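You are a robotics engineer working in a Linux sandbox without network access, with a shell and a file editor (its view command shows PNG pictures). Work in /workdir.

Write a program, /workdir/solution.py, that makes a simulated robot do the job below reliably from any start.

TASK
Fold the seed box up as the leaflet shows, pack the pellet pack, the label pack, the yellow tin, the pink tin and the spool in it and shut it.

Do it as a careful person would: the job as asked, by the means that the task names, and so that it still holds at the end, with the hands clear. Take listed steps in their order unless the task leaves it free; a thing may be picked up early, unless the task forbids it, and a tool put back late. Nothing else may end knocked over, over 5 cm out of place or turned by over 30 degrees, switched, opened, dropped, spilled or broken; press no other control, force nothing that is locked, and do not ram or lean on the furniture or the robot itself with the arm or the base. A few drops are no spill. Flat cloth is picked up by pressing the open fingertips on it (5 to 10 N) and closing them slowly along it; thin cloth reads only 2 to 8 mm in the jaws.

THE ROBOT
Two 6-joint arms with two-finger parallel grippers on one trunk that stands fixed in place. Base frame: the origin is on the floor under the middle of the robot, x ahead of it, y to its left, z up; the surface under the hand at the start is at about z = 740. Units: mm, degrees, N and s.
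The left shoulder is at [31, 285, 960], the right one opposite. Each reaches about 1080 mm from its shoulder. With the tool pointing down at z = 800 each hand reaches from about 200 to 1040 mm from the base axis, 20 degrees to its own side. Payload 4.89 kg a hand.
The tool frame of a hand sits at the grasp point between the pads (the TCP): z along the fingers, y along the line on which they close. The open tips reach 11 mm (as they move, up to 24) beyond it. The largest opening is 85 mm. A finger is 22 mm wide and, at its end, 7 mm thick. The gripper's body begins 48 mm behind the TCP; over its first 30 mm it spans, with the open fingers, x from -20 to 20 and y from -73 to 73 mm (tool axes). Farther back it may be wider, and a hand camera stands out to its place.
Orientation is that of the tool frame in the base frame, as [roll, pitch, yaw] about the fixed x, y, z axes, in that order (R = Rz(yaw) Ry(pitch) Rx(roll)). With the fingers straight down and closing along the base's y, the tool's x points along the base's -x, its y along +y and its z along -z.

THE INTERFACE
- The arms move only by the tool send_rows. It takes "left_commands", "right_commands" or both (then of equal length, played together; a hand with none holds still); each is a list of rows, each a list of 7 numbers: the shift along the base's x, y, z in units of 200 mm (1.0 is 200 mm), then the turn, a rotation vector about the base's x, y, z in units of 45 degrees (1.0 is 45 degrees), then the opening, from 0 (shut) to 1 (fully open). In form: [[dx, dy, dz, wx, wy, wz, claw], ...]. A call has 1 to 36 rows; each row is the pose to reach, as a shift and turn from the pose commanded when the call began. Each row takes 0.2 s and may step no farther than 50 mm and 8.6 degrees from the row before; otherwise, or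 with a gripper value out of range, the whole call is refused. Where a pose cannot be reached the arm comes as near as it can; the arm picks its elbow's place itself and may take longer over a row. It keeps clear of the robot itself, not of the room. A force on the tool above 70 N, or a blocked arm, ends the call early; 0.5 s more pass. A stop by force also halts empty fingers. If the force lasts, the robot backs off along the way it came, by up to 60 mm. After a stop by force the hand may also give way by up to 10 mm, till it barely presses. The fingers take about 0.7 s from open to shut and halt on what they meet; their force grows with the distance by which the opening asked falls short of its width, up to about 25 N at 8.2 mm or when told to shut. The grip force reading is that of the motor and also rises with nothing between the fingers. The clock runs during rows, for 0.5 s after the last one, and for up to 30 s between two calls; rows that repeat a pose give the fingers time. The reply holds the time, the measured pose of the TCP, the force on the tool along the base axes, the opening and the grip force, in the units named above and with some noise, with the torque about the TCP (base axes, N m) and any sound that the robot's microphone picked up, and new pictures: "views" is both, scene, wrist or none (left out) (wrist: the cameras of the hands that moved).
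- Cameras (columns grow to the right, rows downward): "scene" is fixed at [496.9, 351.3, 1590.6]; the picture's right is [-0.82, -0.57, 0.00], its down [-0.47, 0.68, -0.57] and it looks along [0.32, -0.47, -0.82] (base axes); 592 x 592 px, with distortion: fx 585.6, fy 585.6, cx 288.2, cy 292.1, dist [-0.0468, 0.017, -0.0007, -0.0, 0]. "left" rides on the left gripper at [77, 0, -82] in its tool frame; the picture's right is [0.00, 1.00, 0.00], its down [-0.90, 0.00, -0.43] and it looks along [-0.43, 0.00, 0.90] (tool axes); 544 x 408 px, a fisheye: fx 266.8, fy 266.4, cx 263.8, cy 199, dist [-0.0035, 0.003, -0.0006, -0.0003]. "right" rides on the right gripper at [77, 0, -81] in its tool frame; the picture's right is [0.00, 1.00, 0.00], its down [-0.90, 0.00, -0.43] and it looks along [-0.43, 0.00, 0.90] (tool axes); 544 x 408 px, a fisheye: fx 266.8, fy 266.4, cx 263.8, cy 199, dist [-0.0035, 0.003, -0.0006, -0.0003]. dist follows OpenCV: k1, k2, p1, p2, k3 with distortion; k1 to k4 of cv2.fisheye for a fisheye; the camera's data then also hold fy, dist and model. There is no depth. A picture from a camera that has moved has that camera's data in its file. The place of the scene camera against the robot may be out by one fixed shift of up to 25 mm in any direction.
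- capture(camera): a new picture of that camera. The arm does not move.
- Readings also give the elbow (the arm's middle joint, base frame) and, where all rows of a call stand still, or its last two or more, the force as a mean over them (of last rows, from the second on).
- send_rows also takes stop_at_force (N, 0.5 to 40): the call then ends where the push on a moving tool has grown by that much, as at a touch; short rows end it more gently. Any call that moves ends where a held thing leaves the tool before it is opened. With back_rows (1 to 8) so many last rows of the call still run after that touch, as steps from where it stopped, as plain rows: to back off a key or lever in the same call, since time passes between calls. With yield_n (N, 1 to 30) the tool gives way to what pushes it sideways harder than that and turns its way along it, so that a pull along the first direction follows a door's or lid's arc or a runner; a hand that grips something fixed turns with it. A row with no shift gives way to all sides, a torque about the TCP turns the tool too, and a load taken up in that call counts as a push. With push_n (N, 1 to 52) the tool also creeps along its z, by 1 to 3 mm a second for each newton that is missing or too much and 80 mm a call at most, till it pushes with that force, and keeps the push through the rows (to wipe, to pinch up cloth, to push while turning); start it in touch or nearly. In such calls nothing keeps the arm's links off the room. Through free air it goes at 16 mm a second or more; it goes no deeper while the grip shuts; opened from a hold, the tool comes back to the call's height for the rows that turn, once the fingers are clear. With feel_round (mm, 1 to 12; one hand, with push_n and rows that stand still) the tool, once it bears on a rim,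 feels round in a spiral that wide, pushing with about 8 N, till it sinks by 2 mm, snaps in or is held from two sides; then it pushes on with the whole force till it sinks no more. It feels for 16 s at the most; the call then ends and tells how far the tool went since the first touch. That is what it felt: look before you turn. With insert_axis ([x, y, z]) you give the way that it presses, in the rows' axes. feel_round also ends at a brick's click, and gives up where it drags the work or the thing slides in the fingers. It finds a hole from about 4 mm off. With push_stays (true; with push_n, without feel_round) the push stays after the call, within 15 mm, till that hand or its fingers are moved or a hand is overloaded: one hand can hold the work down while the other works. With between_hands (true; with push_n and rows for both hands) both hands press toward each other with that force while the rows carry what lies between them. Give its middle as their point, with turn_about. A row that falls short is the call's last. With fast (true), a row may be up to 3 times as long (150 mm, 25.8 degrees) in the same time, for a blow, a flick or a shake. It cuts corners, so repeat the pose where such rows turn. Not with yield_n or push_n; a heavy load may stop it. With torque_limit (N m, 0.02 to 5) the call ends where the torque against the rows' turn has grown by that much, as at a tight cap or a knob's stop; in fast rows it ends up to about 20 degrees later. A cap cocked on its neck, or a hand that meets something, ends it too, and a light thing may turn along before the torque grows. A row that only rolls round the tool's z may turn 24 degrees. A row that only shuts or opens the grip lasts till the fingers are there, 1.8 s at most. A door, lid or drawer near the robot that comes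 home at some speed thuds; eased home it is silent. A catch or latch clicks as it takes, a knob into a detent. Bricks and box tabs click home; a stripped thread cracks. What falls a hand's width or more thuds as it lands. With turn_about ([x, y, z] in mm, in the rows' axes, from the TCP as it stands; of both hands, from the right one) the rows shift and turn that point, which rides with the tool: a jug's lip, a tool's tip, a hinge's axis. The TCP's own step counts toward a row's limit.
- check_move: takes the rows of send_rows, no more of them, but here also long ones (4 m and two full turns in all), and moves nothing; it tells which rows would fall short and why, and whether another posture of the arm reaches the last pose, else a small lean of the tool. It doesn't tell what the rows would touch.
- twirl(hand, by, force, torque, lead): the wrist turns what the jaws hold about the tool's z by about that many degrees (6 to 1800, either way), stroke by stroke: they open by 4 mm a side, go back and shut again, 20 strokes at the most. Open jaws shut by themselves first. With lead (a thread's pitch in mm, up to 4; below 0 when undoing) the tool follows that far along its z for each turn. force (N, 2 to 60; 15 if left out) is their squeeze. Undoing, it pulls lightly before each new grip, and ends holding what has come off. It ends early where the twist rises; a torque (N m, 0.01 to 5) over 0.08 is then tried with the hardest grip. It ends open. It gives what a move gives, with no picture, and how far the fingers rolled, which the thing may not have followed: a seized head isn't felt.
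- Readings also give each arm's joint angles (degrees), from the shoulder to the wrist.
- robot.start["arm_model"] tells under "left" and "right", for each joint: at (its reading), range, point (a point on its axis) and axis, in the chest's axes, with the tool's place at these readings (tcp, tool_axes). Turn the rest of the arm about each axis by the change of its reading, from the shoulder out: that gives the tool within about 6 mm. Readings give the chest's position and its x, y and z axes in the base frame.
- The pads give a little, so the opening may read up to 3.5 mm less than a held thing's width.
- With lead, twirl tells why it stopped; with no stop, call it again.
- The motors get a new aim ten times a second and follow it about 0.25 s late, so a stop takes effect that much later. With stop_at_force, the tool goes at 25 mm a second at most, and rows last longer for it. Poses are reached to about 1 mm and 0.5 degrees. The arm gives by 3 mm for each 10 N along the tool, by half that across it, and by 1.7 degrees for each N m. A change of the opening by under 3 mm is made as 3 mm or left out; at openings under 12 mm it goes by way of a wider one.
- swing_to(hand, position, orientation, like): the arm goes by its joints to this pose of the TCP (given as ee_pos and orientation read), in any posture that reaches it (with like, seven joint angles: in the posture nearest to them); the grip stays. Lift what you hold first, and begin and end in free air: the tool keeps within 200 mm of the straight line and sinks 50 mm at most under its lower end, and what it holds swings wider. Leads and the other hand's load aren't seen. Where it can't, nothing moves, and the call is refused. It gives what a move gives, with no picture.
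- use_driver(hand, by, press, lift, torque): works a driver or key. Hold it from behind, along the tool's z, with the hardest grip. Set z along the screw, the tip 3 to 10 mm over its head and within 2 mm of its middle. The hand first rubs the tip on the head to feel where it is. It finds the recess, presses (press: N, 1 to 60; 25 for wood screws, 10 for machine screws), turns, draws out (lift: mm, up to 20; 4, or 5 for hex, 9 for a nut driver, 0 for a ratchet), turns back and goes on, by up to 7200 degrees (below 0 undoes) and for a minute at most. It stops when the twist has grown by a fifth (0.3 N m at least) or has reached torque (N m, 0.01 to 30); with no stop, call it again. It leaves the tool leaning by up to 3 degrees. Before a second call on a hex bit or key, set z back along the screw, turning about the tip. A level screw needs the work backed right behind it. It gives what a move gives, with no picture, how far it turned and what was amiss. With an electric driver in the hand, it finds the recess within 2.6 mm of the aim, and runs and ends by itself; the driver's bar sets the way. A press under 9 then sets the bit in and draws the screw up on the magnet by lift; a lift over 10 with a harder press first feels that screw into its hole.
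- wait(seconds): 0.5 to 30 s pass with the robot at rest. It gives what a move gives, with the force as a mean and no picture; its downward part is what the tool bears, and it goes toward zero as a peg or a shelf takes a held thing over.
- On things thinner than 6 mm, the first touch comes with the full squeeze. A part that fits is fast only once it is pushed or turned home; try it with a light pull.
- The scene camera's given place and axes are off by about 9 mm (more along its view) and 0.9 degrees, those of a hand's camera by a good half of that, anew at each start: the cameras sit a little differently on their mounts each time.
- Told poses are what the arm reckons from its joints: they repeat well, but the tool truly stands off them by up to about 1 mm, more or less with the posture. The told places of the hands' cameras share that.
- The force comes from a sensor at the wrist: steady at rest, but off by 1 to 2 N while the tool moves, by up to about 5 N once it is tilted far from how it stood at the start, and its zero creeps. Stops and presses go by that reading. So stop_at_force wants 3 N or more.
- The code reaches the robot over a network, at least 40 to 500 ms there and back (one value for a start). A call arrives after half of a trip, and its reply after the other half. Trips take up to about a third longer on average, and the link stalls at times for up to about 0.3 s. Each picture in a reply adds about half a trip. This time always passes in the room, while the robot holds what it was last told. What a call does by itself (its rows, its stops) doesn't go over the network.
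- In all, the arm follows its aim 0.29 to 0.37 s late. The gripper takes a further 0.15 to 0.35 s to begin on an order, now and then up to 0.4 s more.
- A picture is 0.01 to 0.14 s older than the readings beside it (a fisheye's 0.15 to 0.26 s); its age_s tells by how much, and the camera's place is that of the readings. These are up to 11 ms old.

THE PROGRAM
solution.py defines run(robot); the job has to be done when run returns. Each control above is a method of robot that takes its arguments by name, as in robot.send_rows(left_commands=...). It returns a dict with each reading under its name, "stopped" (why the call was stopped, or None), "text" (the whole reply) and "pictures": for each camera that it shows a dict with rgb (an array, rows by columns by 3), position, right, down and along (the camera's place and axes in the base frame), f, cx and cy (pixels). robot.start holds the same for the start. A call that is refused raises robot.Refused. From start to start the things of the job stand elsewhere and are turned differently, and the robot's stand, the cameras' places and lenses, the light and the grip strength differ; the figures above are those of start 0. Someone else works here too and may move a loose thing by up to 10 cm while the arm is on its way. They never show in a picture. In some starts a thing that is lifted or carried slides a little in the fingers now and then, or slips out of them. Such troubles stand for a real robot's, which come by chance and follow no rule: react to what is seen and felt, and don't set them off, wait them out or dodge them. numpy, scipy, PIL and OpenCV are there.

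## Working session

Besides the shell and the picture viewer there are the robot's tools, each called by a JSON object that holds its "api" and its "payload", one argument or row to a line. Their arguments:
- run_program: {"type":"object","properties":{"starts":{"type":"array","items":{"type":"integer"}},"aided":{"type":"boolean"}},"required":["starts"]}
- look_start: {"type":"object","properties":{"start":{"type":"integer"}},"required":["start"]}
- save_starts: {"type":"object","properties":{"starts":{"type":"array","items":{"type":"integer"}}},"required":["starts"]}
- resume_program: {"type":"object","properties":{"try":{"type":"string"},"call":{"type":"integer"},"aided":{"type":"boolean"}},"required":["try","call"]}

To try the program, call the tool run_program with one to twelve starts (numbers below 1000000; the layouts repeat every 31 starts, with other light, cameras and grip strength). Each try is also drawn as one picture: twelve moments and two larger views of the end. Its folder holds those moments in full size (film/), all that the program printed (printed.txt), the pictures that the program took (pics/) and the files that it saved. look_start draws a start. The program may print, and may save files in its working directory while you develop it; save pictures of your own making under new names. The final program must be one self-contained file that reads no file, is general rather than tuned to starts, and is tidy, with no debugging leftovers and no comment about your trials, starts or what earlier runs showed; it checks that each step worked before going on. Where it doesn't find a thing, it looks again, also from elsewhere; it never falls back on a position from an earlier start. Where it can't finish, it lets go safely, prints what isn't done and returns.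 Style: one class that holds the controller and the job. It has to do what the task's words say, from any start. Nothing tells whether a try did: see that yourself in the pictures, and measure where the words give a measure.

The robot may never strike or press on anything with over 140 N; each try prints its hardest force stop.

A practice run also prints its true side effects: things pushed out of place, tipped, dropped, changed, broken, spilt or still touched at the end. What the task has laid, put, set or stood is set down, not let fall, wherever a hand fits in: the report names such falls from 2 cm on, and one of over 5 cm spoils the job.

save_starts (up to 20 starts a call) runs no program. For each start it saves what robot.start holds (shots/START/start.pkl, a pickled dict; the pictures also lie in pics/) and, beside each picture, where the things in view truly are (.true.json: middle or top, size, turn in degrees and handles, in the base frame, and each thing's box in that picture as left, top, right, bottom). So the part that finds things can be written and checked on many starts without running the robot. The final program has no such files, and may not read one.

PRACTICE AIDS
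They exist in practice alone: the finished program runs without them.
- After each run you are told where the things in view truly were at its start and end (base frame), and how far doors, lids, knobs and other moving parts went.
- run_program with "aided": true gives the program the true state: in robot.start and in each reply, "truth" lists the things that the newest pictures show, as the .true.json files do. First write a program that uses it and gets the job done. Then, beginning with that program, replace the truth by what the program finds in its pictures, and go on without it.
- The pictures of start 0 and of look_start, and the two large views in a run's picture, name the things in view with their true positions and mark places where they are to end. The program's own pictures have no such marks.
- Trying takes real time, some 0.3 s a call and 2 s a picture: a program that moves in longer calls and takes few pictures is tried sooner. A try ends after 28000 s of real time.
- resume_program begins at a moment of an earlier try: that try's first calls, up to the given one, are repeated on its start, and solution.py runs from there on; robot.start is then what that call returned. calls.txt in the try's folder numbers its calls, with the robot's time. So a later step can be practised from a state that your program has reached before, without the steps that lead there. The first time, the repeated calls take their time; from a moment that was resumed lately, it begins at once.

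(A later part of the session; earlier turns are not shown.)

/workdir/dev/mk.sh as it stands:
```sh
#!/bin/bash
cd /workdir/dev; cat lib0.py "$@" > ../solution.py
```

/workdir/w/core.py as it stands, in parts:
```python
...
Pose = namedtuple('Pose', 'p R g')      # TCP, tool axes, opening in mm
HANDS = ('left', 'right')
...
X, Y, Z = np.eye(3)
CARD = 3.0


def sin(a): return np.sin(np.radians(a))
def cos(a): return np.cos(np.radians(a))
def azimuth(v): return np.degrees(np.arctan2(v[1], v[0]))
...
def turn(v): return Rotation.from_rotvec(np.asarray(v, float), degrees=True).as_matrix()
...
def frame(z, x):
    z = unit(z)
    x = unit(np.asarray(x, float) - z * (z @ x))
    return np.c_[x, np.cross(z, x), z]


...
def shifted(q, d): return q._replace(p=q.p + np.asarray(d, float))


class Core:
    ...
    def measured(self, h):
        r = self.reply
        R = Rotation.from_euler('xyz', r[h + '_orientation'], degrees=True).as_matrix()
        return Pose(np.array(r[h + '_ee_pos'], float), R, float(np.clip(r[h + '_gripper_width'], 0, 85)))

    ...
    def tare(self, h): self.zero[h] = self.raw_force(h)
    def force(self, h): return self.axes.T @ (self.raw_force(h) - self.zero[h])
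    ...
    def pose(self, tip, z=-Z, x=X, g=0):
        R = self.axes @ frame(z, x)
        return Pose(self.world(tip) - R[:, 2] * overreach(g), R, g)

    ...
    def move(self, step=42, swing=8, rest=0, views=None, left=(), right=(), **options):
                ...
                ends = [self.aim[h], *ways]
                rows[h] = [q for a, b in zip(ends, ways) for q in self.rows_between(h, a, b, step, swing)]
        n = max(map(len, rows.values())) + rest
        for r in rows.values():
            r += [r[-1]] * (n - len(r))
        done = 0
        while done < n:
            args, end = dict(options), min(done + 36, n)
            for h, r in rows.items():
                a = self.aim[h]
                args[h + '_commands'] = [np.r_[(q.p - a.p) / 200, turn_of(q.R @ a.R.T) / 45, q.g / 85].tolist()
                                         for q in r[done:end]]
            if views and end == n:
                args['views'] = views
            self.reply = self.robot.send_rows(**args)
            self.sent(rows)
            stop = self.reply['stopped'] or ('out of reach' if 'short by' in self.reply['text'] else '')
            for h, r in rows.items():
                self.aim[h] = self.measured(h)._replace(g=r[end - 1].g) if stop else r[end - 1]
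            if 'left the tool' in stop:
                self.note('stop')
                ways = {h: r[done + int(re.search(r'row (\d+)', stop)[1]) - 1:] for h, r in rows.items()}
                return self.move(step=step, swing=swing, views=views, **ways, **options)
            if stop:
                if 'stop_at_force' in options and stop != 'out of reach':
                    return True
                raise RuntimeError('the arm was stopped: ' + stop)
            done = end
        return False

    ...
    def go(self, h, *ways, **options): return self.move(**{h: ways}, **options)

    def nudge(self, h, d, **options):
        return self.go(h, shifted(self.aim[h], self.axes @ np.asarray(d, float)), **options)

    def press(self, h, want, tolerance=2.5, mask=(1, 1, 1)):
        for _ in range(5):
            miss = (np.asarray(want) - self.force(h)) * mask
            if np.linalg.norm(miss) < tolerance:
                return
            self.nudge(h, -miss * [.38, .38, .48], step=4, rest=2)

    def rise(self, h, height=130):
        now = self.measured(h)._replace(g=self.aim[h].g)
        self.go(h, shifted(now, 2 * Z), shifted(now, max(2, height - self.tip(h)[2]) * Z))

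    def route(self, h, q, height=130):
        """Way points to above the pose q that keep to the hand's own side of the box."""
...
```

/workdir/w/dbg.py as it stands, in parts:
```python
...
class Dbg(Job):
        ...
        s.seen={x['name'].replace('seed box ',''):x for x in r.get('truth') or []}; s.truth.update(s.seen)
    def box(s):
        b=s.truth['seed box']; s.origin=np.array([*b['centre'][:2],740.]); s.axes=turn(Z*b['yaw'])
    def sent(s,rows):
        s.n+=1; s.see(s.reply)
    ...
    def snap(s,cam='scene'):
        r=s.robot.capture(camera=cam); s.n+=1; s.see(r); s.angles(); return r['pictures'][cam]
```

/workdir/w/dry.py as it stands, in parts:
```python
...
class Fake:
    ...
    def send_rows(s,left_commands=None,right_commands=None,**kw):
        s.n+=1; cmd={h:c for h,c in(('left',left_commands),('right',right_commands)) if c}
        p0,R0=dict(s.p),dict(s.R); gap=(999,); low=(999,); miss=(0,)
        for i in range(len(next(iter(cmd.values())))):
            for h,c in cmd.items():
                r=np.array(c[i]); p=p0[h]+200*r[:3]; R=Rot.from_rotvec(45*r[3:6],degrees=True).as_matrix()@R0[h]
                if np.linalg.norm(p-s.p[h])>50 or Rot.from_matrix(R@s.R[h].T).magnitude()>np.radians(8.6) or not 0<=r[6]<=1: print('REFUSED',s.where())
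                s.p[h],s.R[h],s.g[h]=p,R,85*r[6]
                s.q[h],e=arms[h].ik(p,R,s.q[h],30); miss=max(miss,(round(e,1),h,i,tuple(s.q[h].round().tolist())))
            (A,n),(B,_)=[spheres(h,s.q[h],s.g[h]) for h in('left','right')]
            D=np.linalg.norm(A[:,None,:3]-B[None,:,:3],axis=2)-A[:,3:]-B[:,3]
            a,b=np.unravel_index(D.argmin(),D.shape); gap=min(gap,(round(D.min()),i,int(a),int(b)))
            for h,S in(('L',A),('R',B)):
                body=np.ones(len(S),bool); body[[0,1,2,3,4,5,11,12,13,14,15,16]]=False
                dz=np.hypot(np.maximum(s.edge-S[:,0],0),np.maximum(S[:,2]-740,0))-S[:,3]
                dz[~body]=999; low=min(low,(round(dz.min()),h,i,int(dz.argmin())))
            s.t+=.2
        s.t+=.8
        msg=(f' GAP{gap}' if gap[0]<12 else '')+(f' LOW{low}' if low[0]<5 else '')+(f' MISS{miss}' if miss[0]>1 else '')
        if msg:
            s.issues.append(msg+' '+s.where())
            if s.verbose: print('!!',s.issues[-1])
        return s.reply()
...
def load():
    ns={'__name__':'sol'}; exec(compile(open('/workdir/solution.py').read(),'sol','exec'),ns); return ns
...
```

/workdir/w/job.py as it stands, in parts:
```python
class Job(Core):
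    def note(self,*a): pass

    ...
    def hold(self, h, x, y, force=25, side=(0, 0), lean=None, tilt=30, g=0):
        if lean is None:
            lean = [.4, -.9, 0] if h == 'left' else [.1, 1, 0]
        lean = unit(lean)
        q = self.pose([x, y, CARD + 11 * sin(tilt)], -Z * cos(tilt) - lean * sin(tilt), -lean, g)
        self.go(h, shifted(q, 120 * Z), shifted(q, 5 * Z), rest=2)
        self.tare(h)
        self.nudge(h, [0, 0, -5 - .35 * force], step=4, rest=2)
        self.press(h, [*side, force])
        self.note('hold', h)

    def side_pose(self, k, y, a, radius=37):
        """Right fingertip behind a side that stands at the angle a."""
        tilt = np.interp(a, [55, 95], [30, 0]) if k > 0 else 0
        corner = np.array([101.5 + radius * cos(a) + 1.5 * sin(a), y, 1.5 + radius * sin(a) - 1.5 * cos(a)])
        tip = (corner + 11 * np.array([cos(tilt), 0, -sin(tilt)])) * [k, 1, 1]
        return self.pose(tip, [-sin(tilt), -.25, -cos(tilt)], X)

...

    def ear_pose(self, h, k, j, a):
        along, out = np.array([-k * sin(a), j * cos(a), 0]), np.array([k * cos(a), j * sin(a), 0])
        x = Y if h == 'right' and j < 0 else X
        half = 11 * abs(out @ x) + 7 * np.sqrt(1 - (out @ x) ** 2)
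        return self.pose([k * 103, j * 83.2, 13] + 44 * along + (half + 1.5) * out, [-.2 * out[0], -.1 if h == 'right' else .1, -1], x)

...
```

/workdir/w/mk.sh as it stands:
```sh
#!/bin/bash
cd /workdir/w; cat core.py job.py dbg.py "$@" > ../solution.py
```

{"api": "resume_program", "payload": {
  "try": "030_start9",
  "call": 88,
  "aided": true
}}

```text
start 9: the program ran to its end; ended at 281 s after 21 calls; force stops 0; side effects: none; picture: runs/032_start9/film.png
truly, at the start (base frame, mm): seed box middle [752.0, -245.0, 741.0], turned 173.0 degrees; pellet pack middle [655.0, 28.0, 752.0], turned -159.0 degrees; seed box inside top [752.0, -247.0, 743.0], turned 173.0 degrees; label pack middle [860.0, 242.0, 750.0], turned 96.0 degrees; yellow tin middle [898.0, 75.0, 751.0], turned -42.0 degrees; pink tin middle [952.0, -24.0, 751.0], turned 1.0 degrees; spool middle [638.0, 169.0, 753.0], turned 156.0 degrees; seed box right back ear middle [612.0, -340.0, 741.0], turned to 0.0 degrees (shut 90.0, open 0.0); seed box right side middle [626.0, -229.0, 741.0], turned to 0.0 degrees (shut 90.0, open 0.0); seed box right lid wing middle [608.0, -451.0, 741.0], turned to 0.0 degrees (shut 90.0, open 0.0); seed box back wall middle [738.0, -356.0, 741.0], turned to -0.0 degrees (shut 90.0, open 0.0); seed box right front ear middle [640.0, -117.0, 741.0], turned to -0.0 degrees (shut 90.0, open 0.0); seed box lid middle [724.0, -462.0, 741.0], turned to 0.0 degrees (shut 90.0, open 0.0); seed box front wall middle [766.0, -134.0, 741.0], turned to -0.0 degrees (shut 90.0, open 0.0); seed box lid flap middle [712.0, -564.0, 741.0], turned to 0.0 degrees (shut 90.0, open 0.0); seed box wall top middle [770.0, -105.0, 741.0], turned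 to -0.0 degrees (shut 90.0, open 0.0)
truly, at the end (base frame, mm): seed box middle [669.0, -285.0, 742.0], turned 177.0 degrees; pellet pack middle [655.0, 28.0, 752.0], turned -159.0 degrees; seed box inside top [669.0, -287.0, 743.0], turned 177.0 degrees; label pack middle [860.0, 242.0, 750.0], turned 96.0 degrees; yellow tin middle [898.0, 75.0, 751.0], turned -42.0 degrees; pink tin middle [952.0, -24.0, 751.0], turned 1.0 degrees; spool middle [638.0, 169.0, 753.0], turned 156.0 degrees; seed box right front ear middle [601.0, -198.0, 768.0], turned to 89.6 degrees (shut 90.0, open 0.0); seed box inner wall middle [673.0, -206.0, 769.0], turned to 100.1 degrees (shut 90.0, open 0.0); seed box front wall middle [674.0, -198.0, 767.0], turned to 89.6 degrees (shut 90.0, open 0.0); seed box wall top middle [674.0, -202.0, 793.0], turned to 78.9 degrees (shut 90.0, open 0.0); seed box left back ear middle [738.0, -372.0, 768.0], turned to 90.0 degrees (shut 90.0, open 0.0); seed box back wall middle [663.0, -397.0, 741.0], turned to -0.0 degrees (shut 90.0, open 0.0); seed box right side middle [567.0, -279.0, 767.0], turned to 88.9 degrees (shut 90.0, open 0.0); seed box left side middle [771.0, -291.0, 767.0], turned to 88.7 degrees (shut 90.0, open 0.0); seed box right back ear middle [591.0, -364.0, 768.0], turned to 90.4 degrees (shut 90.0, open 0.0)
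truly, parts that move: seed box right back ear turns from 90 (shut) to 0 (open) degrees: 0 at the start, -11.5 to 168 on the way, 90.4 at the end; seed box right side turns from 90 (shut) to 0 (open) degrees: 0 at the start, 0 to 92 on the way, 88.9 at the end; seed box right lid wing turns from 90 (shut) to 0 (open) degrees: 0 at the start, 0 to 0.1 on the way, 0.1 at the end; seed box back wall turns from 90 (shut) to 0 (open) degrees: -0 at the start, -0 to 0.1 on the way, -0 at the end; seed box right front ear turns from 90 (shut) to 0 (open) degrees: -0 at the start, -11.5 to 160.2 on the way, 89.6 at the end; seed box lid turns from 90 (shut) to 0 (open) degrees: 0 at the start, 0 to 0 on the way, -0 at the end; seed box front wall turns from 90 (shut) to 0 (open) degrees: -0 at the start, -0 to 90.8 on the way, 89.6 at the end; seed box lid flap turns from 90 (shut) to 0 (open) degrees: 0 at the start, 0 to 0 on the way, 0 at the end
  FW=90 IW=58 LBE=90 LS=91 RBE=91 RFE=90 RS=91 WT=98 ('box', [669.0, -282.0, 741.0], 177.0, 0)
#99 (-64, 10, 0) t=268 | L [ 52.2 -87.6  12.4] e[0.3 2.2 2.3] F[0.4 2.3 3.9] g52.3 | R [-10.2  29.6   7.7] e[-2.8  2.6  8.6] F[-1.3  3.5 21.2] g52.1
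#100 >>  stopped in row 5 (left hand): the held thing left the tool; 
     FW=89 IW=64 LBE=90 LS=90 RBE=90 RFE=90 RS=91 WT=96 ('box', [669.0, -279.0, 742.0], 177.0, 0)
#100 stop t=271 | L [ 51.8 -78.2   7.9] e[0. 0. 0.] F[ 0.8 -0.2  2.9] g26.4 | R [-10.2  28.7   8.2] e[-2.8  1.9  9.5] F[-0.2  2.7 20.8] g49.7
#101 >>  stopped in row 1 (left hand): the held thing left the tool; 
     FW=89 IW=66 LBE=90 LS=90 RBE=90 RFE=90 RS=90 WT=93 ('box', [668.0, -279.0, 742.0], 176.0, 0)
#101 stop t=273 | L [ 52.1 -77.4   7.9] e[0. 0. 0.] F[ 1.7 -1.3  0.7] g27.6 | R [-10.4  28.9   8.7] e[-3.1  2.2 10. ] F[-0.5  0.4  1.9] g49.7
     FW=89 IW=66 LBE=90 LS=90 RBE=90 RFE=90 RS=90 WT=94 ('box', [668.0, -280.0, 742.0], 176.0, 0)
#102 (-65, 8, 0, 26) t=274 | L [ 52.2 -77.6   8. ] e[ 0.2  0.4 -0.1] F[ 1.4 -1.5  0.5] g26.4 | R [-10.5  29.    9.1] e[-3.2  2.3 10.5] F[-0.6  0.7  2.3] g49.2
     FW=90 IW=108 LBE=90 LS=89 RBE=90 RFE=90 RS=89 WT=72 ('box', [669.0, -286.0, 742.0], 177.0, 0)
#104 shut t=278 | L [ 51.7 -79.9   8.5] e[-0.2  0.1  0.5] F[ 0.4 -0.7  1.6] g9.1 | R [-13.7  31.3  29.5] e[-2.9  2.4  9.5] F[ 0.6  0.2 -0.2] g49.2
time_s: 277.8
left_ee_pos: [617.3, -199.3, 772.2]
left_orientation: [179.9, 10.1, 177.1]
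left_ft_force: [0.7, 0.0, -0.1]
left_mean force: [0.73, 0.17, 1.05]
left_moment: [-0.04, 0.14, -0.03]
left_gripper_width: 9.1
left_finger_force: 24.1
left_joint angles: [40.6, 56.7, 0.0, 63.5, 128.0, 96.2, 37.3]
left_elbow: [325.0, 183.9, 1192.8]
right_ee_pos: [680.3, -324.6, 787.8]
right_orientation: [177.8, -30.1, 90.2]
right_ft_force: [-0.4, -1.1, -0.8]
right_mean force: [-0.54, -1.1, -0.91]
right_moment: [0.15, -0.06, -0.05]
right_gripper_width: 49.2
right_finger_force: 0.1
right_joint angles: [-15.1, 35.2, 0.0, 104.7, 133.6, 60.4, 73.7]
right_elbow: [297.9, -477.0, 1307.1]
left joints allow a turn about the tool's z of: [210.0, -130.0]
chest position: [0.3, 0.1, 960.1]
chest axes: [[1.0, 0.0, 0.0], [0.0, 1.0, 0.0], [0.0, 0.0, 1.0]]
     FW=90 IW=108 LBE=90 LS=89 RBE=90 RFE=90 RS=89 WT=72 ('box', [669.0, -286.0, 742.0], 177.0, 0)
     FW=90 IW=100 LBE=90 LS=89 RBE=90 RFE=90 RS=89 WT=79 ('box', [669.0, -285.0, 742.0], 177.0, 0)
     FW=90 IW=100 LBE=90 LS=89 RBE=90 RFE=90 RS=89 WT=79 ('box', [669.0, -285.0, 742.0], 177.0, 0)
```

```bash
cd /workdir; cut -c1-130 runs/032_start9/printed.txt | sed 's/LBE=9. //; s/RBE=9. //' | head -22; grep -i -E "click|sound|heard" runs/032_start9/printed.txt; tail -5 runs/032_start9/calls.txt; python -c "
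from PIL import Image
import glob
fs=sorted(glob.glob('runs/032_start9/pics/*.png'))[-2:]
im=Image.new('RGB',(1088,408))
for i,f in enumerate(fs): im.paste(Image.open(f),((i%2)*544,(i//2)*408))
im.save('/tmp/v.png')"
```

```text
state loaded
     FW=48 IW=0 LFE=88 LS=85 RFE=86 RS=86 ('box', [669.0, -282.0, 741.0], 177.0, 0)
     FW=90 IW=8 LS=85 RFE=90 RS=85 WT=9 ('box', [669.0, -282.0, 741.0], 177.0, 0)
#90 (-81, 91, 25) t=252 | L [  51.8 -104.6   80.5] e[-0.2 -0.1  0.5] F[ 0.5 -2.6  0.1] g51.6 | R [-10.3  29.8   7.7] e[-2.9  2.8  
     FW=91 IW=13 LS=85 RFE=93 RS=85 WT=18 ('box', [669.0, -282.0, 741.0], 177.0, 0)
#91 (-68, 84, 25) t=254 | L [ 51.6 -92.2  76.4] e[-0.3 -0.7  3.2] F[-0.5 -2.7  5.1] g52.8 | R [-10.3  29.8   7.7] e[-2.9  2.8  8.6
     FW=91 IW=13 LS=85 RFE=93 RS=85 WT=42 ('box', [669.0, -282.0, 741.0], 177.0, 0)
#92 (-55, 73, 25) t=256 | L [ 51.4 -78.7  65.3] e[-0.5 -0.2  3.1] F[ 0.3 -2.4  4.6] g52.8 | R [-10.3  29.8   7.7] e[-2.9  2.8  8.6
     FW=91 IW=13 LS=85 RFE=96 RS=85 WT=59 ('box', [669.0, -282.0, 741.0], 177.0, 0)
#93 (-47, 63, 22) t=258 | L [ 51.3 -70.6  57.2] e[-0.7  0.6  3.6] F[-0.4 -2.1  4.3] g53.3 | R [-10.3  29.8   7.7] e[-2.9  2.8  8.6
     FW=91 IW=13 LS=87 RFE=98 RS=87 WT=75 ('box', [669.0, -282.0, 741.0], 177.0, 0)
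#94 (-43, 52, 17) t=260 | L [ 51.2 -67.6  48.8] e[-0.7  0.3  4.1] F[-1.9 -1.6  5. ] g53.5 | R [-10.3  29.8   7.7] e[-2.9  2.8  8.6
     FW=91 IW=14 LS=90 RFE=98 RS=90 WT=87 ('box', [669.0, -282.0, 741.0], 177.0, 0)
#95 (-43, 42, 12) t=261 | L [ 51.  -67.2  41.7] e[-1.   1.1  4.7] F[-1.  -0.   7.1] g54.0 | R [-10.3  29.8   7.7] e[-2.9  2.8  8.6
     FW=91 IW=19 LS=91 RFE=94 RS=91 WT=99 ('box', [669.0, -282.0, 741.0], 177.0, 0)
#96 (-46, 31, 6) t=263 | L [ 51.2 -70.4  34. ] e[-0.8  1.3  5.2] F[0.1 1.5 7.1] g54.5 | R [-10.2  29.8   7.7] e[-2.8  2.8  8.6] F[
     FW=91 IW=38 LS=91 RFE=92 RS=91 WT=99 ('box', [669.0, -282.0, 741.0], 177.0, 0)
#97 (-51, 22, 0) t=265 | L [ 50.9 -75.1  27.4] e[-1.1  1.6  4.9] F[-1.   2.5  7.1] g54.5 | R [-10.2  29.7   7.7] e[-2.8  2.7  8.6]
     FW=90 IW=52 LS=91 RFE=91 RS=91 WT=97 ('box', [669.0, -282.0, 741.0], 177.0, 0)
#98 (-58, 14, 0) t=267 | L [ 52.3 -82.4  15.9] e[0.3 1.4 1.8] F[0.7 1.9 4.1] g52.3 | R [-10.2  29.7   7.7] e[-2.8  2.7  8.6] F[-1.
     FW=90 IW=58 LS=91 RFE=90 RS=91 WT=98 ('box', [669.0, -282.0, 741.0], 177.0, 0)
#99 (-64, 10, 0) t=268 | L [ 52.2 -87.6  12.4] e[0.3 2.2 2.3] F[0.4 2.3 3.9] g52.3 | R [-10.2  29.6   7.7] e[-2.8  2.6  8.6] F[-1.
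105 275.0 s send_rows
106 277.8 s send_rows
107 278.1 s capture
108 280.4 s send_rows
109 280.6 s capture
```

View /tmp/v.png

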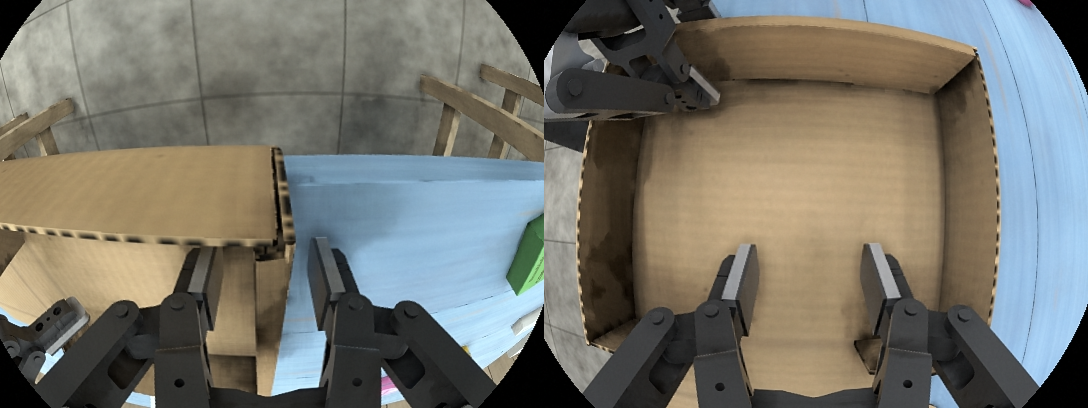

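```bash
cd /workdir/w; python - <<'E'
s=open('core.py').read()
i=s.index("            for h, r in rows.items():\n                self.aim[h] = self.measured"); j=s.index("            if stop:\n")
s=s[:i]+'''            idle = {h: [self.aim[h]] for h in HANDS if h not in rows}
            for h, r in rows.items():
                self.aim[h] = r[end - 1]
            if stop:
                self.aim = {h: self.measured(h)._replace(g=self.aim[h].g) for h in HANDS}
            if 'left the tool' in stop:
                self.note('stop')
                ways = {h: r[done + int(re.search(r'row (\\d+)', stop)[1]) - 1:] for h, r in rows.items()}
                return self.move(step=step, swing=swing, views=views, **ways, **idle, **options)
'''+s[j:]
open('core.py','w').write(s)
E
cat > t.py <<'E'
def run(robot):
    s=Dbg(robot); s.quiet=False; s.snap('right'); s.box()
    s.aim['right']=s.measured('right')
    h='left'
    s.rise(h,75)
    q=s.pose([30,-83.3,58],[-.2,.1,-1],X)
    s.go(h,shifted(q,20*Z),q,rest=3); s.tare(h)
    for i in range(6):
        s.nudge(h,[0,0,-3],step=3,rest=2,views='wrist'); s.note(i,h)
        if s.force(h)[2]>28: break
    s.nudge(h,[0,0,25],rest=2,views='wrist'); s.snap('right')
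E
./mk.sh t.py; python dry.py 280.4
```

```text
dry done 9 calls 13 s
```

{"api": "resume_program", "payload": {
  "try": "032_start9",
  "call": 109,
  "aided": true
}}

```text
start 9: the program ran to its end; ended at 295 s after 11 calls; force stops 0; side effects: none; picture: runs/033_start9/film.png
truly, at the start (base frame, mm): seed box middle [752.0, -245.0, 741.0], turned 173.0 degrees; pellet pack middle [655.0, 28.0, 752.0], turned -159.0 degrees; seed box inside top [752.0, -247.0, 743.0], turned 173.0 degrees; label pack middle [860.0, 242.0, 750.0], turned 96.0 degrees; yellow tin middle [898.0, 75.0, 751.0], turned -42.0 degrees; pink tin middle [952.0, -24.0, 751.0], turned 1.0 degrees; spool middle [638.0, 169.0, 753.0], turned 156.0 degrees; seed box right back ear middle [612.0, -340.0, 741.0], turned to 0.0 degrees (shut 90.0, open 0.0); seed box right side middle [626.0, -229.0, 741.0], turned to 0.0 degrees (shut 90.0, open 0.0); seed box right lid wing middle [608.0, -451.0, 741.0], turned to 0.0 degrees (shut 90.0, open 0.0); seed box back wall middle [738.0, -356.0, 741.0], turned to -0.0 degrees (shut 90.0, open 0.0); seed box right front ear middle [640.0, -117.0, 741.0], turned to -0.0 degrees (shut 90.0, open 0.0); seed box lid middle [724.0, -462.0, 741.0], turned to 0.0 degrees (shut 90.0, open 0.0); seed box front wall middle [766.0, -134.0, 741.0], turned to -0.0 degrees (shut 90.0, open 0.0); seed box lid flap middle [712.0, -564.0, 741.0], turned to 0.0 degrees (shut 90.0, open 0.0); seed box wall top middle [770.0, -105.0, 741.0], turned to -0.0 degrees (shut 90.0, open 0.0)
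truly, at the end (base frame, mm): seed box middle [669.0, -285.0, 742.0], turned 177.0 degrees; pellet pack middle [655.0, 28.0, 752.0], turned -159.0 degrees; seed box inside top [669.0, -287.0, 743.0], turned 177.0 degrees; label pack middle [860.0, 242.0, 750.0], turned 96.0 degrees; yellow tin middle [898.0, 75.0, 751.0], turned -42.0 degrees; pink tin middle [952.0, -24.0, 751.0], turned 1.0 degrees; spool middle [638.0, 169.0, 753.0], turned 156.0 degrees; seed box wall top middle [674.0, -202.0, 793.0], turned to 85.5 degrees (shut 90.0, open 0.0); seed box inner wall middle [673.0, -205.0, 768.0], turned to 93.7 degrees (shut 90.0, open 0.0); seed box front wall middle [674.0, -198.0, 767.0], turned to 89.4 degrees (shut 90.0, open 0.0); seed box right front ear middle [601.0, -198.0, 767.0], turned to 89.6 degrees (shut 90.0, open 0.0); seed box left back ear middle [738.0, -372.0, 767.0], turned to 90.0 degrees (shut 90.0, open 0.0); seed box back wall middle [663.0, -397.0, 742.0], turned to -0.0 degrees (shut 90.0, open 0.0); seed box left side middle [771.0, -291.0, 767.0], turned to 89.0 degrees (shut 90.0, open 0.0); seed box right back ear middle [591.0, -364.0, 767.0], turned to 90.4 degrees (shut 90.0, open 0.0); seed box right side middle [567.0, -279.0, 767.0], turned to 89.1 degrees (shut 90.0, open 0.0)
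truly, parts that move: seed box right back ear turns from 90 (shut) to 0 (open) degrees: 0 at the start, 0 to 90.6 on the way, 90.4 at the end; seed box right side turns from 90 (shut) to 0 (open) degrees: 0 at the start, 0 to 91 on the way, 89.1 at the end; seed box right lid wing turns from 90 (shut) to 0 (open) degrees: 0 at the start, 0 to 0 on the way, 0 at the end; seed box back wall turns from 90 (shut) to 0 (open) degrees: -0 at the start, -0 to 0.1 on the way, -0 at the end; seed box right front ear turns from 90 (shut) to 0 (open) degrees: -0 at the start, -0 to 97.9 on the way, 89.6 at the end; seed box lid turns from 90 (shut) to 0 (open) degrees: 0 at the start, 0 to 0 on the way, 0 at the end; seed box front wall turns from 90 (shut) to 0 (open) degrees: -0 at the start, -0 to 90.8 on the way, 89.4 at the end; seed box lid flap turns from 90 (shut) to 0 (open) degrees: 0 at the start, 0 to 0 on the way, 0 at the end
state loaded
     FW=90 IW=100 LBE=90 LS=89 RBE=90 RFE=90 RS=89 WT=79 ('box', [669.0, -285.0, 742.0], 177.0, 0)
#110 >> heard: click, click 
     FW=90 IW=98 LBE=90 LS=89 RBE=90 RFE=90 RS=89 WT=81 ('box', [669.0, -285.0, 741.0], 177.0, 0)
#110 0 t=286 | L [ 29.8 -82.8  56.6] e[-0.2  0.5  1.6] F[ 0.4 -0.4  2.7] g0.0
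     FW=90 IW=98 LBE=90 LS=89 RBE=90 RFE=90 RS=89 WT=81 ('box', [669.0, -285.0, 741.0], 177.0, 0)
#111 1 t=287 | L [ 29.8 -82.7  56.4] e[-0.2  0.6  4.4] F[ 1.2 -1.4  7. ] g0.0
     FW=90 IW=98 LBE=90 LS=89 RBE=90 RFE=90 RS=89 WT=81 ('box', [669.0, -285.0, 741.0], 177.0, 0)
#112 2 t=289 | L [ 29.8 -82.5  56.3] e[-0.1  0.7  7.3] F[ 1.8 -1.4 12.5] g0.0
     FW=90 IW=98 LBE=90 LS=89 RBE=90 RFE=90 RS=89 WT=81 ('box', [669.0, -285.0, 741.0], 177.0, 0)
#113 3 t=290 | L [ 29.8 -81.9  56.2] e[-0.1  1.2 10.2] F[ 2.8 -1.8 17.3] g0.0
     FW=90 IW=96 LBE=90 LS=89 RBE=90 RFE=90 RS=89 WT=83 ('box', [669.0, -285.0, 741.0], 177.0, 0)
#114 4 t=292 | L [ 29.8 -81.8  56. ] e[-0.1  1.3 13. ] F[ 3.5 -2.1 22.2] g0.0
     FW=90 IW=94 LBE=90 LS=89 RBE=90 RFE=90 RS=89 WT=85 ('box', [669.0, -285.0, 741.0], 177.0, 0)
#115 5 t=293 | L [ 29.8 -81.7  55.8] e[-0.1  1.4 15.8] F[ 4.3 -2.8 26. ] g0.0
     FW=89 IW=94 LBE=90 LS=89 RBE=90 RFE=90 RS=89 WT=86 ('box', [669.0, -285.0, 742.0], 177.0, 0)
     FW=89 IW=94 LBE=90 LS=89 RBE=90 RFE=90 RS=89 WT=86 ('box', [669.0, -285.0, 742.0], 177.0, 0)
```

```bash
cd /workdir; cat dev/lay.py | head -40; python - <<'E'
import json,glob,numpy as np
for i in range(31):
    T={}
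    for f in glob.glob(f'shots/{i}/pics/*.true.json'):
        for t in json.load(open(f))['things']: T[t['name']]=t
    its=[(n,T[n]) for n in('pellet pack','label pack','yellow tin','pink tin','spool') if n in T]
    b=T.get('seed box',{})
    print(i,b.get('centre',[0,0])[:2],b.get('yaw'),' '.join(f"{n[0]}{n[1]}({t['centre'][0]:.0f},{t['centre'][1]:.0f})" for n,t in sorted(its,key=lambda a:a[1]['centre'][1])))
E
```

```text
from cam import *
from PIL import Image, ImageDraw
W=Image.new('RGB',(8*200,4*300))
for s in range(31):
    c=load(f'../shots/{s}/pics/000_scene.png')
    im=Image.fromarray(ortho(c,[450,600,740],[4.5,0,0],[0,-4.5,0],200,300)); d=ImageDraw.Draw(im)
    for x in (600,800,1000): d.line([((x-450)/4.5,0),((x-450)/4.5,300)],fill='red')
    d.line([(0,600/4.5),(200,600/4.5)],fill='red'); d.text((2,2),str(s),fill='yellow')
    W.paste(im,((s%8)*200,(s//8)*300))
W.save('../m0.png')
0 [803.0, -305.0] 173.0 la(941,35) ye(844,53) sp(986,127) pi(880,192) pe(751,228)
1 [771.0, -304.0] -170.0 sp(852,-29) ye(672,41) pe(960,47) pi(753,91) la(886,170)
2 [739.0, -177.0] 177.0 pi(881,71) pe(976,115) ye(806,182) la(700,213) sp(928,275)
3 [781.0, -228.0] -166.0 pe(944,17) pi(819,65) ye(691,73) sp(912,165) la(792,249)
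4 [744.0, -279.0] -176.0 ye(883,-47) pe(668,-15) la(980,30) pi(762,42) sp(741,207)
5 [823.0, -167.0] -162.0 pe(982,23) la(741,36) ye(768,131) sp(852,175) pi(923,220)
6 [807.0, -219.0] 162.0 pe(970,6) ye(766,65) sp(863,71) la(1006,227) pi(861,234)
7 [738.0, -172.0] 158.0 ye(947,-34) pe(793,98) sp(695,106) la(914,144) pi(769,220)
8 [802.0, -141.0] -177.0 pe(635,17) pi(931,175) la(806,192) sp(1038,201) ye(668,204)
9 [752.0, -245.0] 173.0 pi(952,-24) pe(655,28) ye(898,75) sp(638,169) la(860,242)
10 [811.0, -219.0] -176.0 pi(659,35) pe(809,80) la(893,165) ye(694,239) sp(850,263)
11 [846.0, -133.0] 158.0 sp(895,158) pe(713,182) la(937,287) pi(791,291) ye(869,324)
12 [734.0, -289.0] 168.0 ye(717,-10) pe(855,35) sp(696,69) pi(900,142) la(694,192)
13 [799.0, -248.0] 166.0 sp(657,-18) la(995,11) pi(791,17) ye(824,179) pe(909,201)
14 [790.0, -265.0] 159.0 pe(708,14) pi(816,54) la(923,95) ye(828,139) sp(856,275)
15 [756.0, -291.0] 161.0 pi(838,-19) la(934,8) ye(737,82) sp(650,155) pe(766,197)
16 [810.0, -233.0] 172.0 ye(641,38) la(805,77) pe(944,91) pi(668,126) sp(833,232)
17 [751.0, -67.0] 171.0 pe(914,153) ye(689,196) la(805,197) sp(892,298) pi(741,416)
18 [776.0, -158.0] 179.0 pi(867,94) ye(726,146) pe(830,189) sp(762,295) la(652,338)
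19 [845.0, -137.0] 163.0 pe(811,149) la(719,161) pi(739,269) ye(914,317) sp(752,348)
20 [773.0, 12.0] -150.0 pe(692,247) la(881,265) sp(786,322) ye(666,353) pi(888,363)
21 [761.0, -228.0] 157.0 la(980,4) pi(727,118) pe(823,139) sp(949,144) ye(821,312)
22 [871.0, -252.0] 154.0 sp(697,29) ye(928,76) la(823,77) pi(862,183) pe(747,260)
23 [775.0, -268.0] 152.0 la(974,-14) pi(795,23) sp(882,57) ye(975,149) pe(834,173)
24 [820.0, -201.0] -176.0 ye(984,22) pi(796,83) sp(918,95) pe(906,216) la(752,227)
25 [827.0, -211.0] -164.0 ye(653,-71) pi(707,38) pe(936,61) la(820,123) sp(637,145)
26 [801.0, -132.0] 178.0 ye(659,118) pe(803,160) pi(937,242) la(730,284) sp(858,318)
27 [763.0, -250.0] -152.0 pe(932,-21) pi(668,16) ye(792,58) la(682,118) sp(927,187)
28 [783.0, -248.0] -3.0 sp(920,150) pi(774,166) ye(696,207) pe(832,256) la(918,345)
29 [799.0, -173.0] -165.0 ye(765,111) pe(968,160) sp(651,236) la(813,251) pi(982,254)
30 [812.0, -103.0] -166.0 sp(727,157) pe(933,203) pi(1039,223) ye(844,268) la(717,365)
```

View /workdir/m0.png

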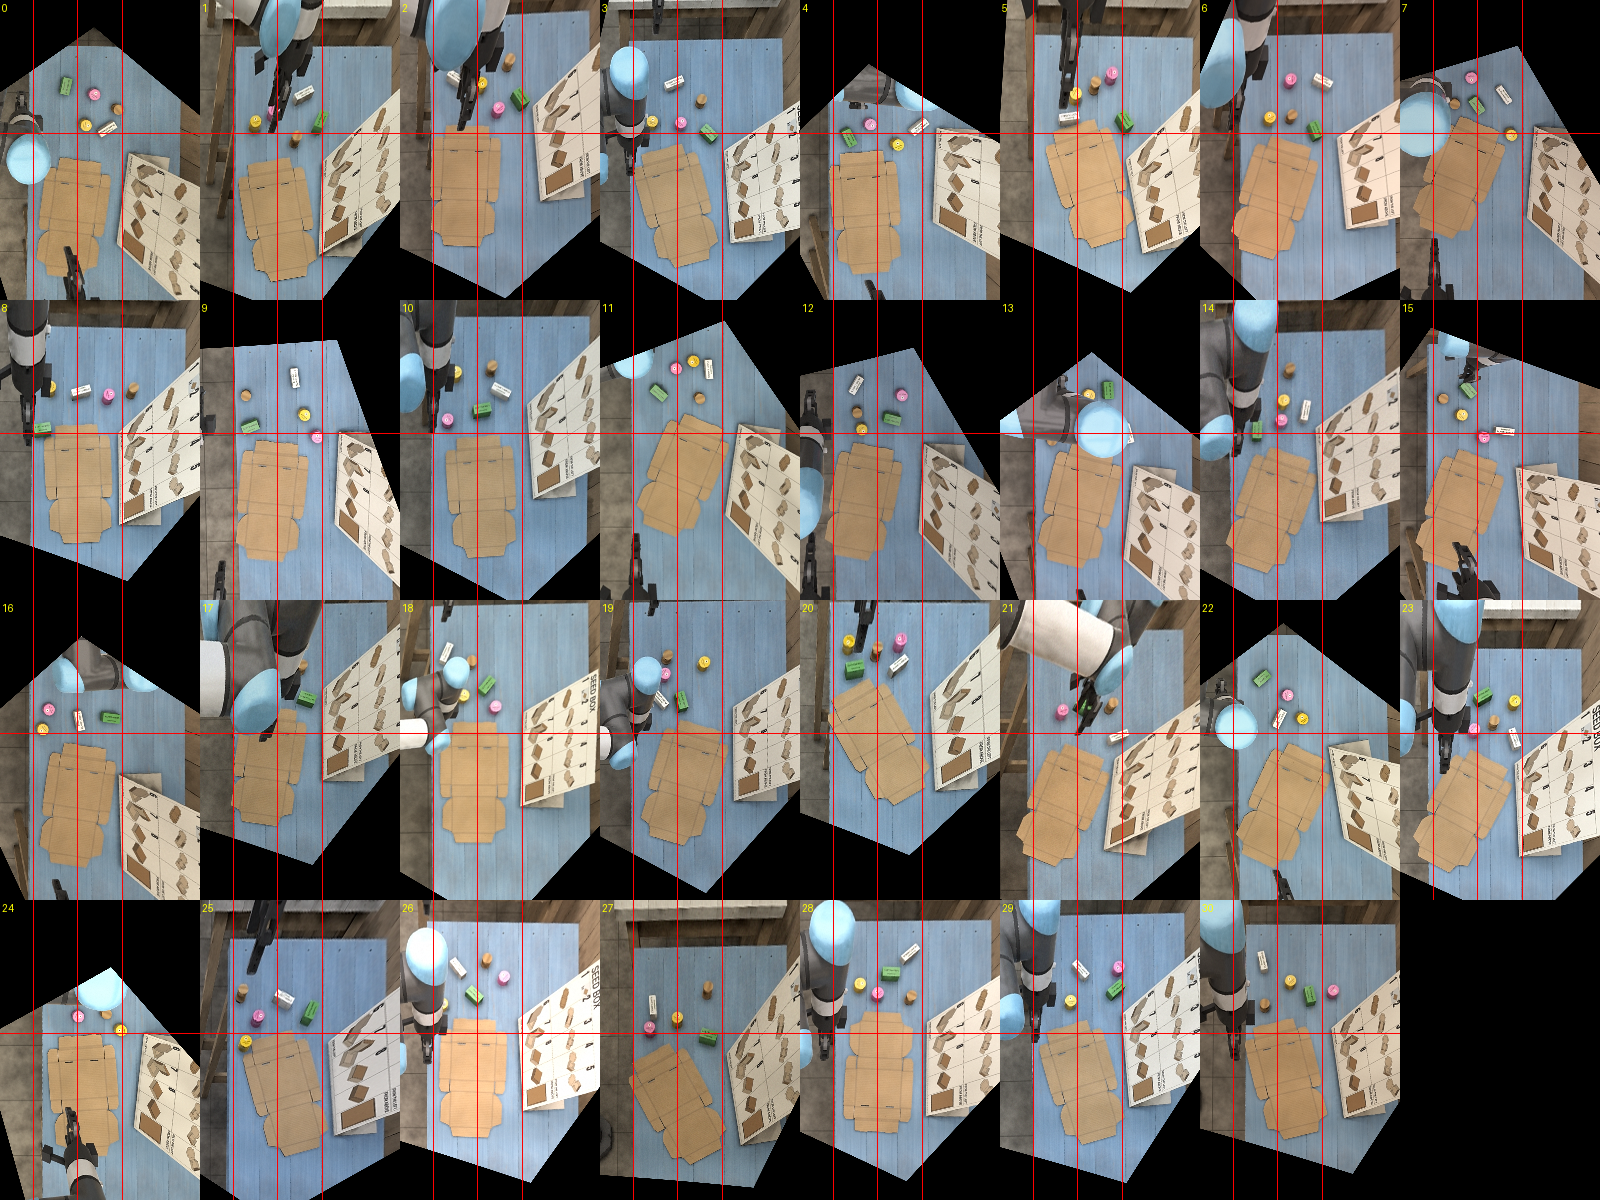

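```bash
cd /workdir/w; python - <<'E'
s=open('core.py').read()
s=s.replace("CARD = 3.0\n","""CARD = 3.0
Panel = namedtuple('Panel', 'out hinge length')
NEAR_SIDE, FAR_SIDE = Panel(X, 101.5, 51.2), Panel(-X, 101.5, 51.2)
NEAR_WING, FAR_WING, FLAP = Panel(X, 97, 43), Panel(-X, 97, 43), Panel(Y, 301, 42)
""")
open('core.py','w').write(s)
s=open('job.py').read()
i=s.index('    def side_pose'); j=s.index('    def ear_pose')
s=s[:i]+'''    def behind(self, panel, place, angle, radius):
        """The right fingertip against the outer face of a panel that stands at this angle."""
        out, along = panel.out, X + Y - abs(panel.out)
        tilt = np.interp(angle, [55, 95], [30, 0]) if out[0] > 0 else 15 * out[1]
        corner = (out * (panel.hinge + radius * cos(angle) + 1.5 * sin(angle)) + along * place
                  + Z * (1.5 + radius * sin(angle) - 1.5 * cos(angle)))
        tip = corner + 11 * (out * cos(tilt) - Z * sin(tilt))
        return self.pose(tip, -Z * cos(tilt) - out * sin(tilt) - .2 * Y * along[1], abs(out))

    def overfold(self, panel, place, first, top, repeats=2):
        at = lambda a: self.behind(panel, place, a, panel.length - 12)
        for a in [first] + [65] * (repeats - 1):
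            self.go('right', *map(at, np.linspace(a, top, int((top - a) / 8) + 1)), rest=4, step=15, views='wrist')
            self.note('over', 'right')
            self.go('right', *map(at, np.linspace(top, 65, 8)), views='wrist')

    def hook_panel(self, panel, place, top):
        under = self.behind(panel, place, -35, panel.length)
        out = self.axes @ panel.out
        self.go('right', *self.route('right', shifted(under, 25 * out)), shifted(under, 25 * out), under, rest=1)
        self.tare('right')
        self.overfold(panel, place, -25, top)
        self.go('right', shifted(self.aim['right'], 15 * out), shifted(self.aim['right'], 20 * out + 110 * Z))

    def lift_panel(self, panel, place, second_place, top, force=16):
        h, out, along = 'right', panel.out, X + Y - abs(panel.out)
        at = lambda d, up: self.pose(out * (panel.hinge + panel.length + 11 + d) + along * place + Z * up, -Z, abs(out))
        self.go(h, *self.route(h, at(7, 5)), at(7, 20), at(7, 5), rest=2)
        self.tare(h)
        self.go(h, at(7, -1.5), step=3, rest=2)
        self.note('table', h)
        self.go(h, at(-4, -1.5), step=3, rest=2)
        self.note('edge', h)
        self.press(h, force * out + 2 * Z, 2)
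        self.note('pressed')
        squeeze = self.axes.T @ (self.aim[h].p - self.measured(h).p)
        start = shifted(self.aim[h], -squeeze[2] * Z)
        r = panel.length + squeeze @ out
        arc = lambda a: shifted(start, self.axes @ (-out * (r - r * cos(a) + sin(a)) + Z * (r * sin(a) + cos(a))))
        self.go(h, *map(arc, (0, 4, 9, 15, 22, 30, 38, 46, 54, 62)), rest=2, views='wrist')
        self.note('arc')
        first = self.behind(panel, second_place, 8, panel.length + 8)
        self.go(h, at(-16, panel.length - 4), at(8, panel.length - 6), shifted(first, 25 * Z), first, step=20, views='wrist')
        self.overfold(panel, second_place, 18, top)
        self.rise(h)

'''+s[j:]
s=s.replace("""        self.go(h, shifted(q, 120 * Z), shifted(q, 5 * Z), rest=2)""","""        self.go(h, *self.route(h, q), shifted(q, 20 * Z), shifted(q, 5 * Z), rest=2)""")
s+='''
    def grip_front(self, x=40):
        h = 'left'
        q = self.pose([x, -83.3, 22], [-.2, 0, -1], X, 35)
        self.go(h, *self.route(h, q, 90), q)
        self.go(h, q._replace(g=0), rest=4)

    def slide_tray(self, origin, yaw):
        h, q = 'left', self.aim['left']
        axes = turn(Z * yaw)
        spin = axes @ self.axes.T
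        self.go(h, Pose(origin + spin @ (q.p - self.origin), spin @ q.R, 0), step=10, swing=3, rest=2)
        self.origin, self.axes = origin, axes
        self.go(h, self.aim[h]._replace(g=24), rest=3)
        self.rise(h)
'''
open('job.py','w').write(s)
E
cat > t.py <<'E'
def run(robot):
    s=Dbg(robot); s.quiet=False; s.snap('right'); s.box()
    s.rise('right',140); s.go('right',shifted(s.aim['right'],[0,-200,0]))
    s.grip_front(); s.slide_tray(np.array([663,-170,740.]),180); s.snap('scene'); s.box()
    s.hold('left',10,205,force=25,lean=[.6,-.8,0],tilt=35,side=(-2,0))
    s.hook_panel(NEAR_WING,262,170)
    s.press('left',[8,0,34])
    s.lift_panel(FAR_WING,205,262,170)
    s.press('left',[0,-8,34])
    s.lift_panel(FLAP,10,10,155)
    s.snap()
E
./mk.sh t.py; tail -2 ../runs/033_start9/calls.txt; python dry.py 294.8
```

```text
119 294.7 s send_rows
120 295.1 s capture
!!  MISS(np.float64(272.9), 'left', 34, (50.0, 80.0, 14.0, 122.0, 88.0, -175.0)) hold:179 < run:359
!!  LOW(-22, 'L', 2, 29) MISS(np.float64(276.6), 'left', 3, (49.0, 90.0, 17.0, 129.0, 88.0, -175.0)) hold:179 < run:359
!!  LOW(-33, 'L', 2, 41) MISS(np.float64(244.2), 'left', 4, (49.0, 91.0, 4.0, 130.0, 88.0, -175.0)) hold:181 < run:359
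!!  LOW(-15, 'L', 0, 6) hook_panel:204 < run:360
!!  LOW(-15, 'L', 0, 6) overfold:197 < hook_panel:206 < run:360
!!  LOW(-15, 'L', 0, 6) overfold:199 < hook_panel:206 < run:360
!!  LOW(-15, 'L', 0, 6) overfold:197 < hook_panel:206 < run:360
!!  LOW(-15, 'L', 0, 6) overfold:199 < hook_panel:206 < run:360
!!  LOW(-15, 'L', 0, 6) hook_panel:207 < run:360
!!  LOW(-15, 'L', 0, 6) lift_panel:212 < run:362
!!  LOW(-15, 'L', 0, 6) lift_panel:214 < run:362
!!  LOW(-15, 'L', 0, 6) lift_panel:216 < run:362
!!  LOW(-15, 'L', 0, 6) lift_panel:224 < run:362
!!  LOW(-15, 'L', 0, 6) lift_panel:227 < run:362
!!  LOW(-15, 'L', 0, 6) overfold:197 < lift_panel:228 < run:362
!!  LOW(-15, 'L', 0, 6) overfold:199 < lift_panel:228 < run:362
!!  LOW(-15, 'L', 0, 6) overfold:197 < lift_panel:228 < run:362
!!  LOW(-15, 'L', 0, 6) overfold:199 < lift_panel:228 < run:362
!!  LOW(-15, 'L', 0, 6) rise:136 < lift_panel:229 < run:362
!!  LOW(-15, 'L', 0, 6) lift_panel:212 < run:364
!!  LOW(-15, 'L', 0, 6) lift_panel:214 < run:364
!!  LOW(-15, 'L', 0, 6) lift_panel:216 < run:364
!!  LOW(-15, 'L', 0, 6) lift_panel:224 < run:364
!!  LOW(-15, 'L', 0, 6) lift_panel:227 < run:364
!!  LOW(-15, 'L', 0, 6) overfold:197 < lift_panel:228 < run:364
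!!  LOW(-15, 'L', 0, 6) overfold:199 < lift_panel:228 < run:364
!!  LOW(-15, 'L', 0, 6) overfold:197 < lift_panel:228 < run:364
!!  LOW(-15, 'L', 0, 6) overfold:199 < lift_panel:228 < run:364
!!  LOW(-15, 'L', 0, 6) rise:136 < lift_panel:229 < run:364
dry done 36 calls 110 s
```

```bash
cd /workdir/w; python - <<'E'
s=open('job.py').read()
s=s.replace("""        q = self.pose([x, y, CARD + 11 * sin(tilt)], -Z * cos(tilt) - lean * sin(tilt), -lean, g)
""","""        R = frame(-Z * cos(tilt) - lean * sin(tilt), Y if h == 'left' else -Y)
        q = self.pose([x, y, CARD + abs(R[2, :2]) @ [11, 7]], R[:, 2], R[:, 0], g)
""")
open('job.py','w').write(s)
s=open('dry.py').read()
s=s.replace("if s.verbose: print('!!',s.issues[-1])","if s.verbose and len(s.issues)<14: print('!!',s.issues[-1])").replace("(round(e,1),h,i","(round(float(e),1),h,i")
open('dry.py','w').write(s)
E
./mk.sh t.py;  python dry.py 294.8
```

```text
!!  LOW(-21, 'L', 18, 22) MISS(274.6, 'left', 18, (49.0, 90.0, 17.0, 128.0, 86.0, 132.0)) hold:180 < run:360
!!  LOW(-20, 'L', 0, 22) MISS(237.4, 'left', 5, (49.0, 91.0, 4.0, 130.0, 86.0, 132.0)) hold:182 < run:360
!!  GAP(-4, 16, 32, 20) overfold:198 < hook_panel:207 < run:361
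!!  GAP(-4, 4, 32, 20) overfold:200 < hook_panel:207 < run:361
!!  GAP(-4, 5, 32, 20) overfold:198 < hook_panel:207 < run:361
!!  GAP(-4, 4, 32, 20) overfold:200 < hook_panel:207 < run:361
dry done 35 calls 106 s
```

```bash
cd /workdir/w; python - <<'E'
s=open('dbg.py').read()
s=s.replace("    def box(s):\n","    def box(s):\n        if s.dry and s.origin[0]>1: return\n")
open('dbg.py','w').write(s)
E
./mk.sh t.py;  python dry.py 294.8
```

```text
!!  GAP(-17, 19, 32, 20) overfold:198 < hook_panel:207 < run:362
!!  GAP(-17, 2, 32, 20) overfold:200 < hook_panel:207 < run:362
!!  GAP(-17, 8, 32, 20) overfold:198 < hook_panel:207 < run:362
!!  GAP(-17, 2, 32, 20) overfold:200 < hook_panel:207 < run:362
!!  GAP(9, 3, 32, 14) lift_panel:213 < run:364
dry done 35 calls 106 s
```

```bash
cd /workdir/w; sed -i 's/- .2 \* Y \* along\[1\]/- .25 * Y * along[1]/' job.py; sed -i "s/hold('left',10,205/hold('left',-10,200/; s/NEAR_WING,262/NEAR_WING,275/; s/FAR_WING,205,262/FAR_WING,202,275/; s/FLAP,10,10/FLAP,-10,-10/" t.py; ./mk.sh t.py;  python dry.py 294.8
```

```text
!!  GAP(7, 21, 32, 20) overfold:198 < hook_panel:207 < run:362
!!  GAP(7, 1, 32, 20) overfold:200 < hook_panel:207 < run:362
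!!  GAP(7, 10, 32, 20) overfold:198 < hook_panel:207 < run:362
!!  GAP(7, 1, 32, 20) overfold:200 < hook_panel:207 < run:362
dry done 35 calls 106 s
```

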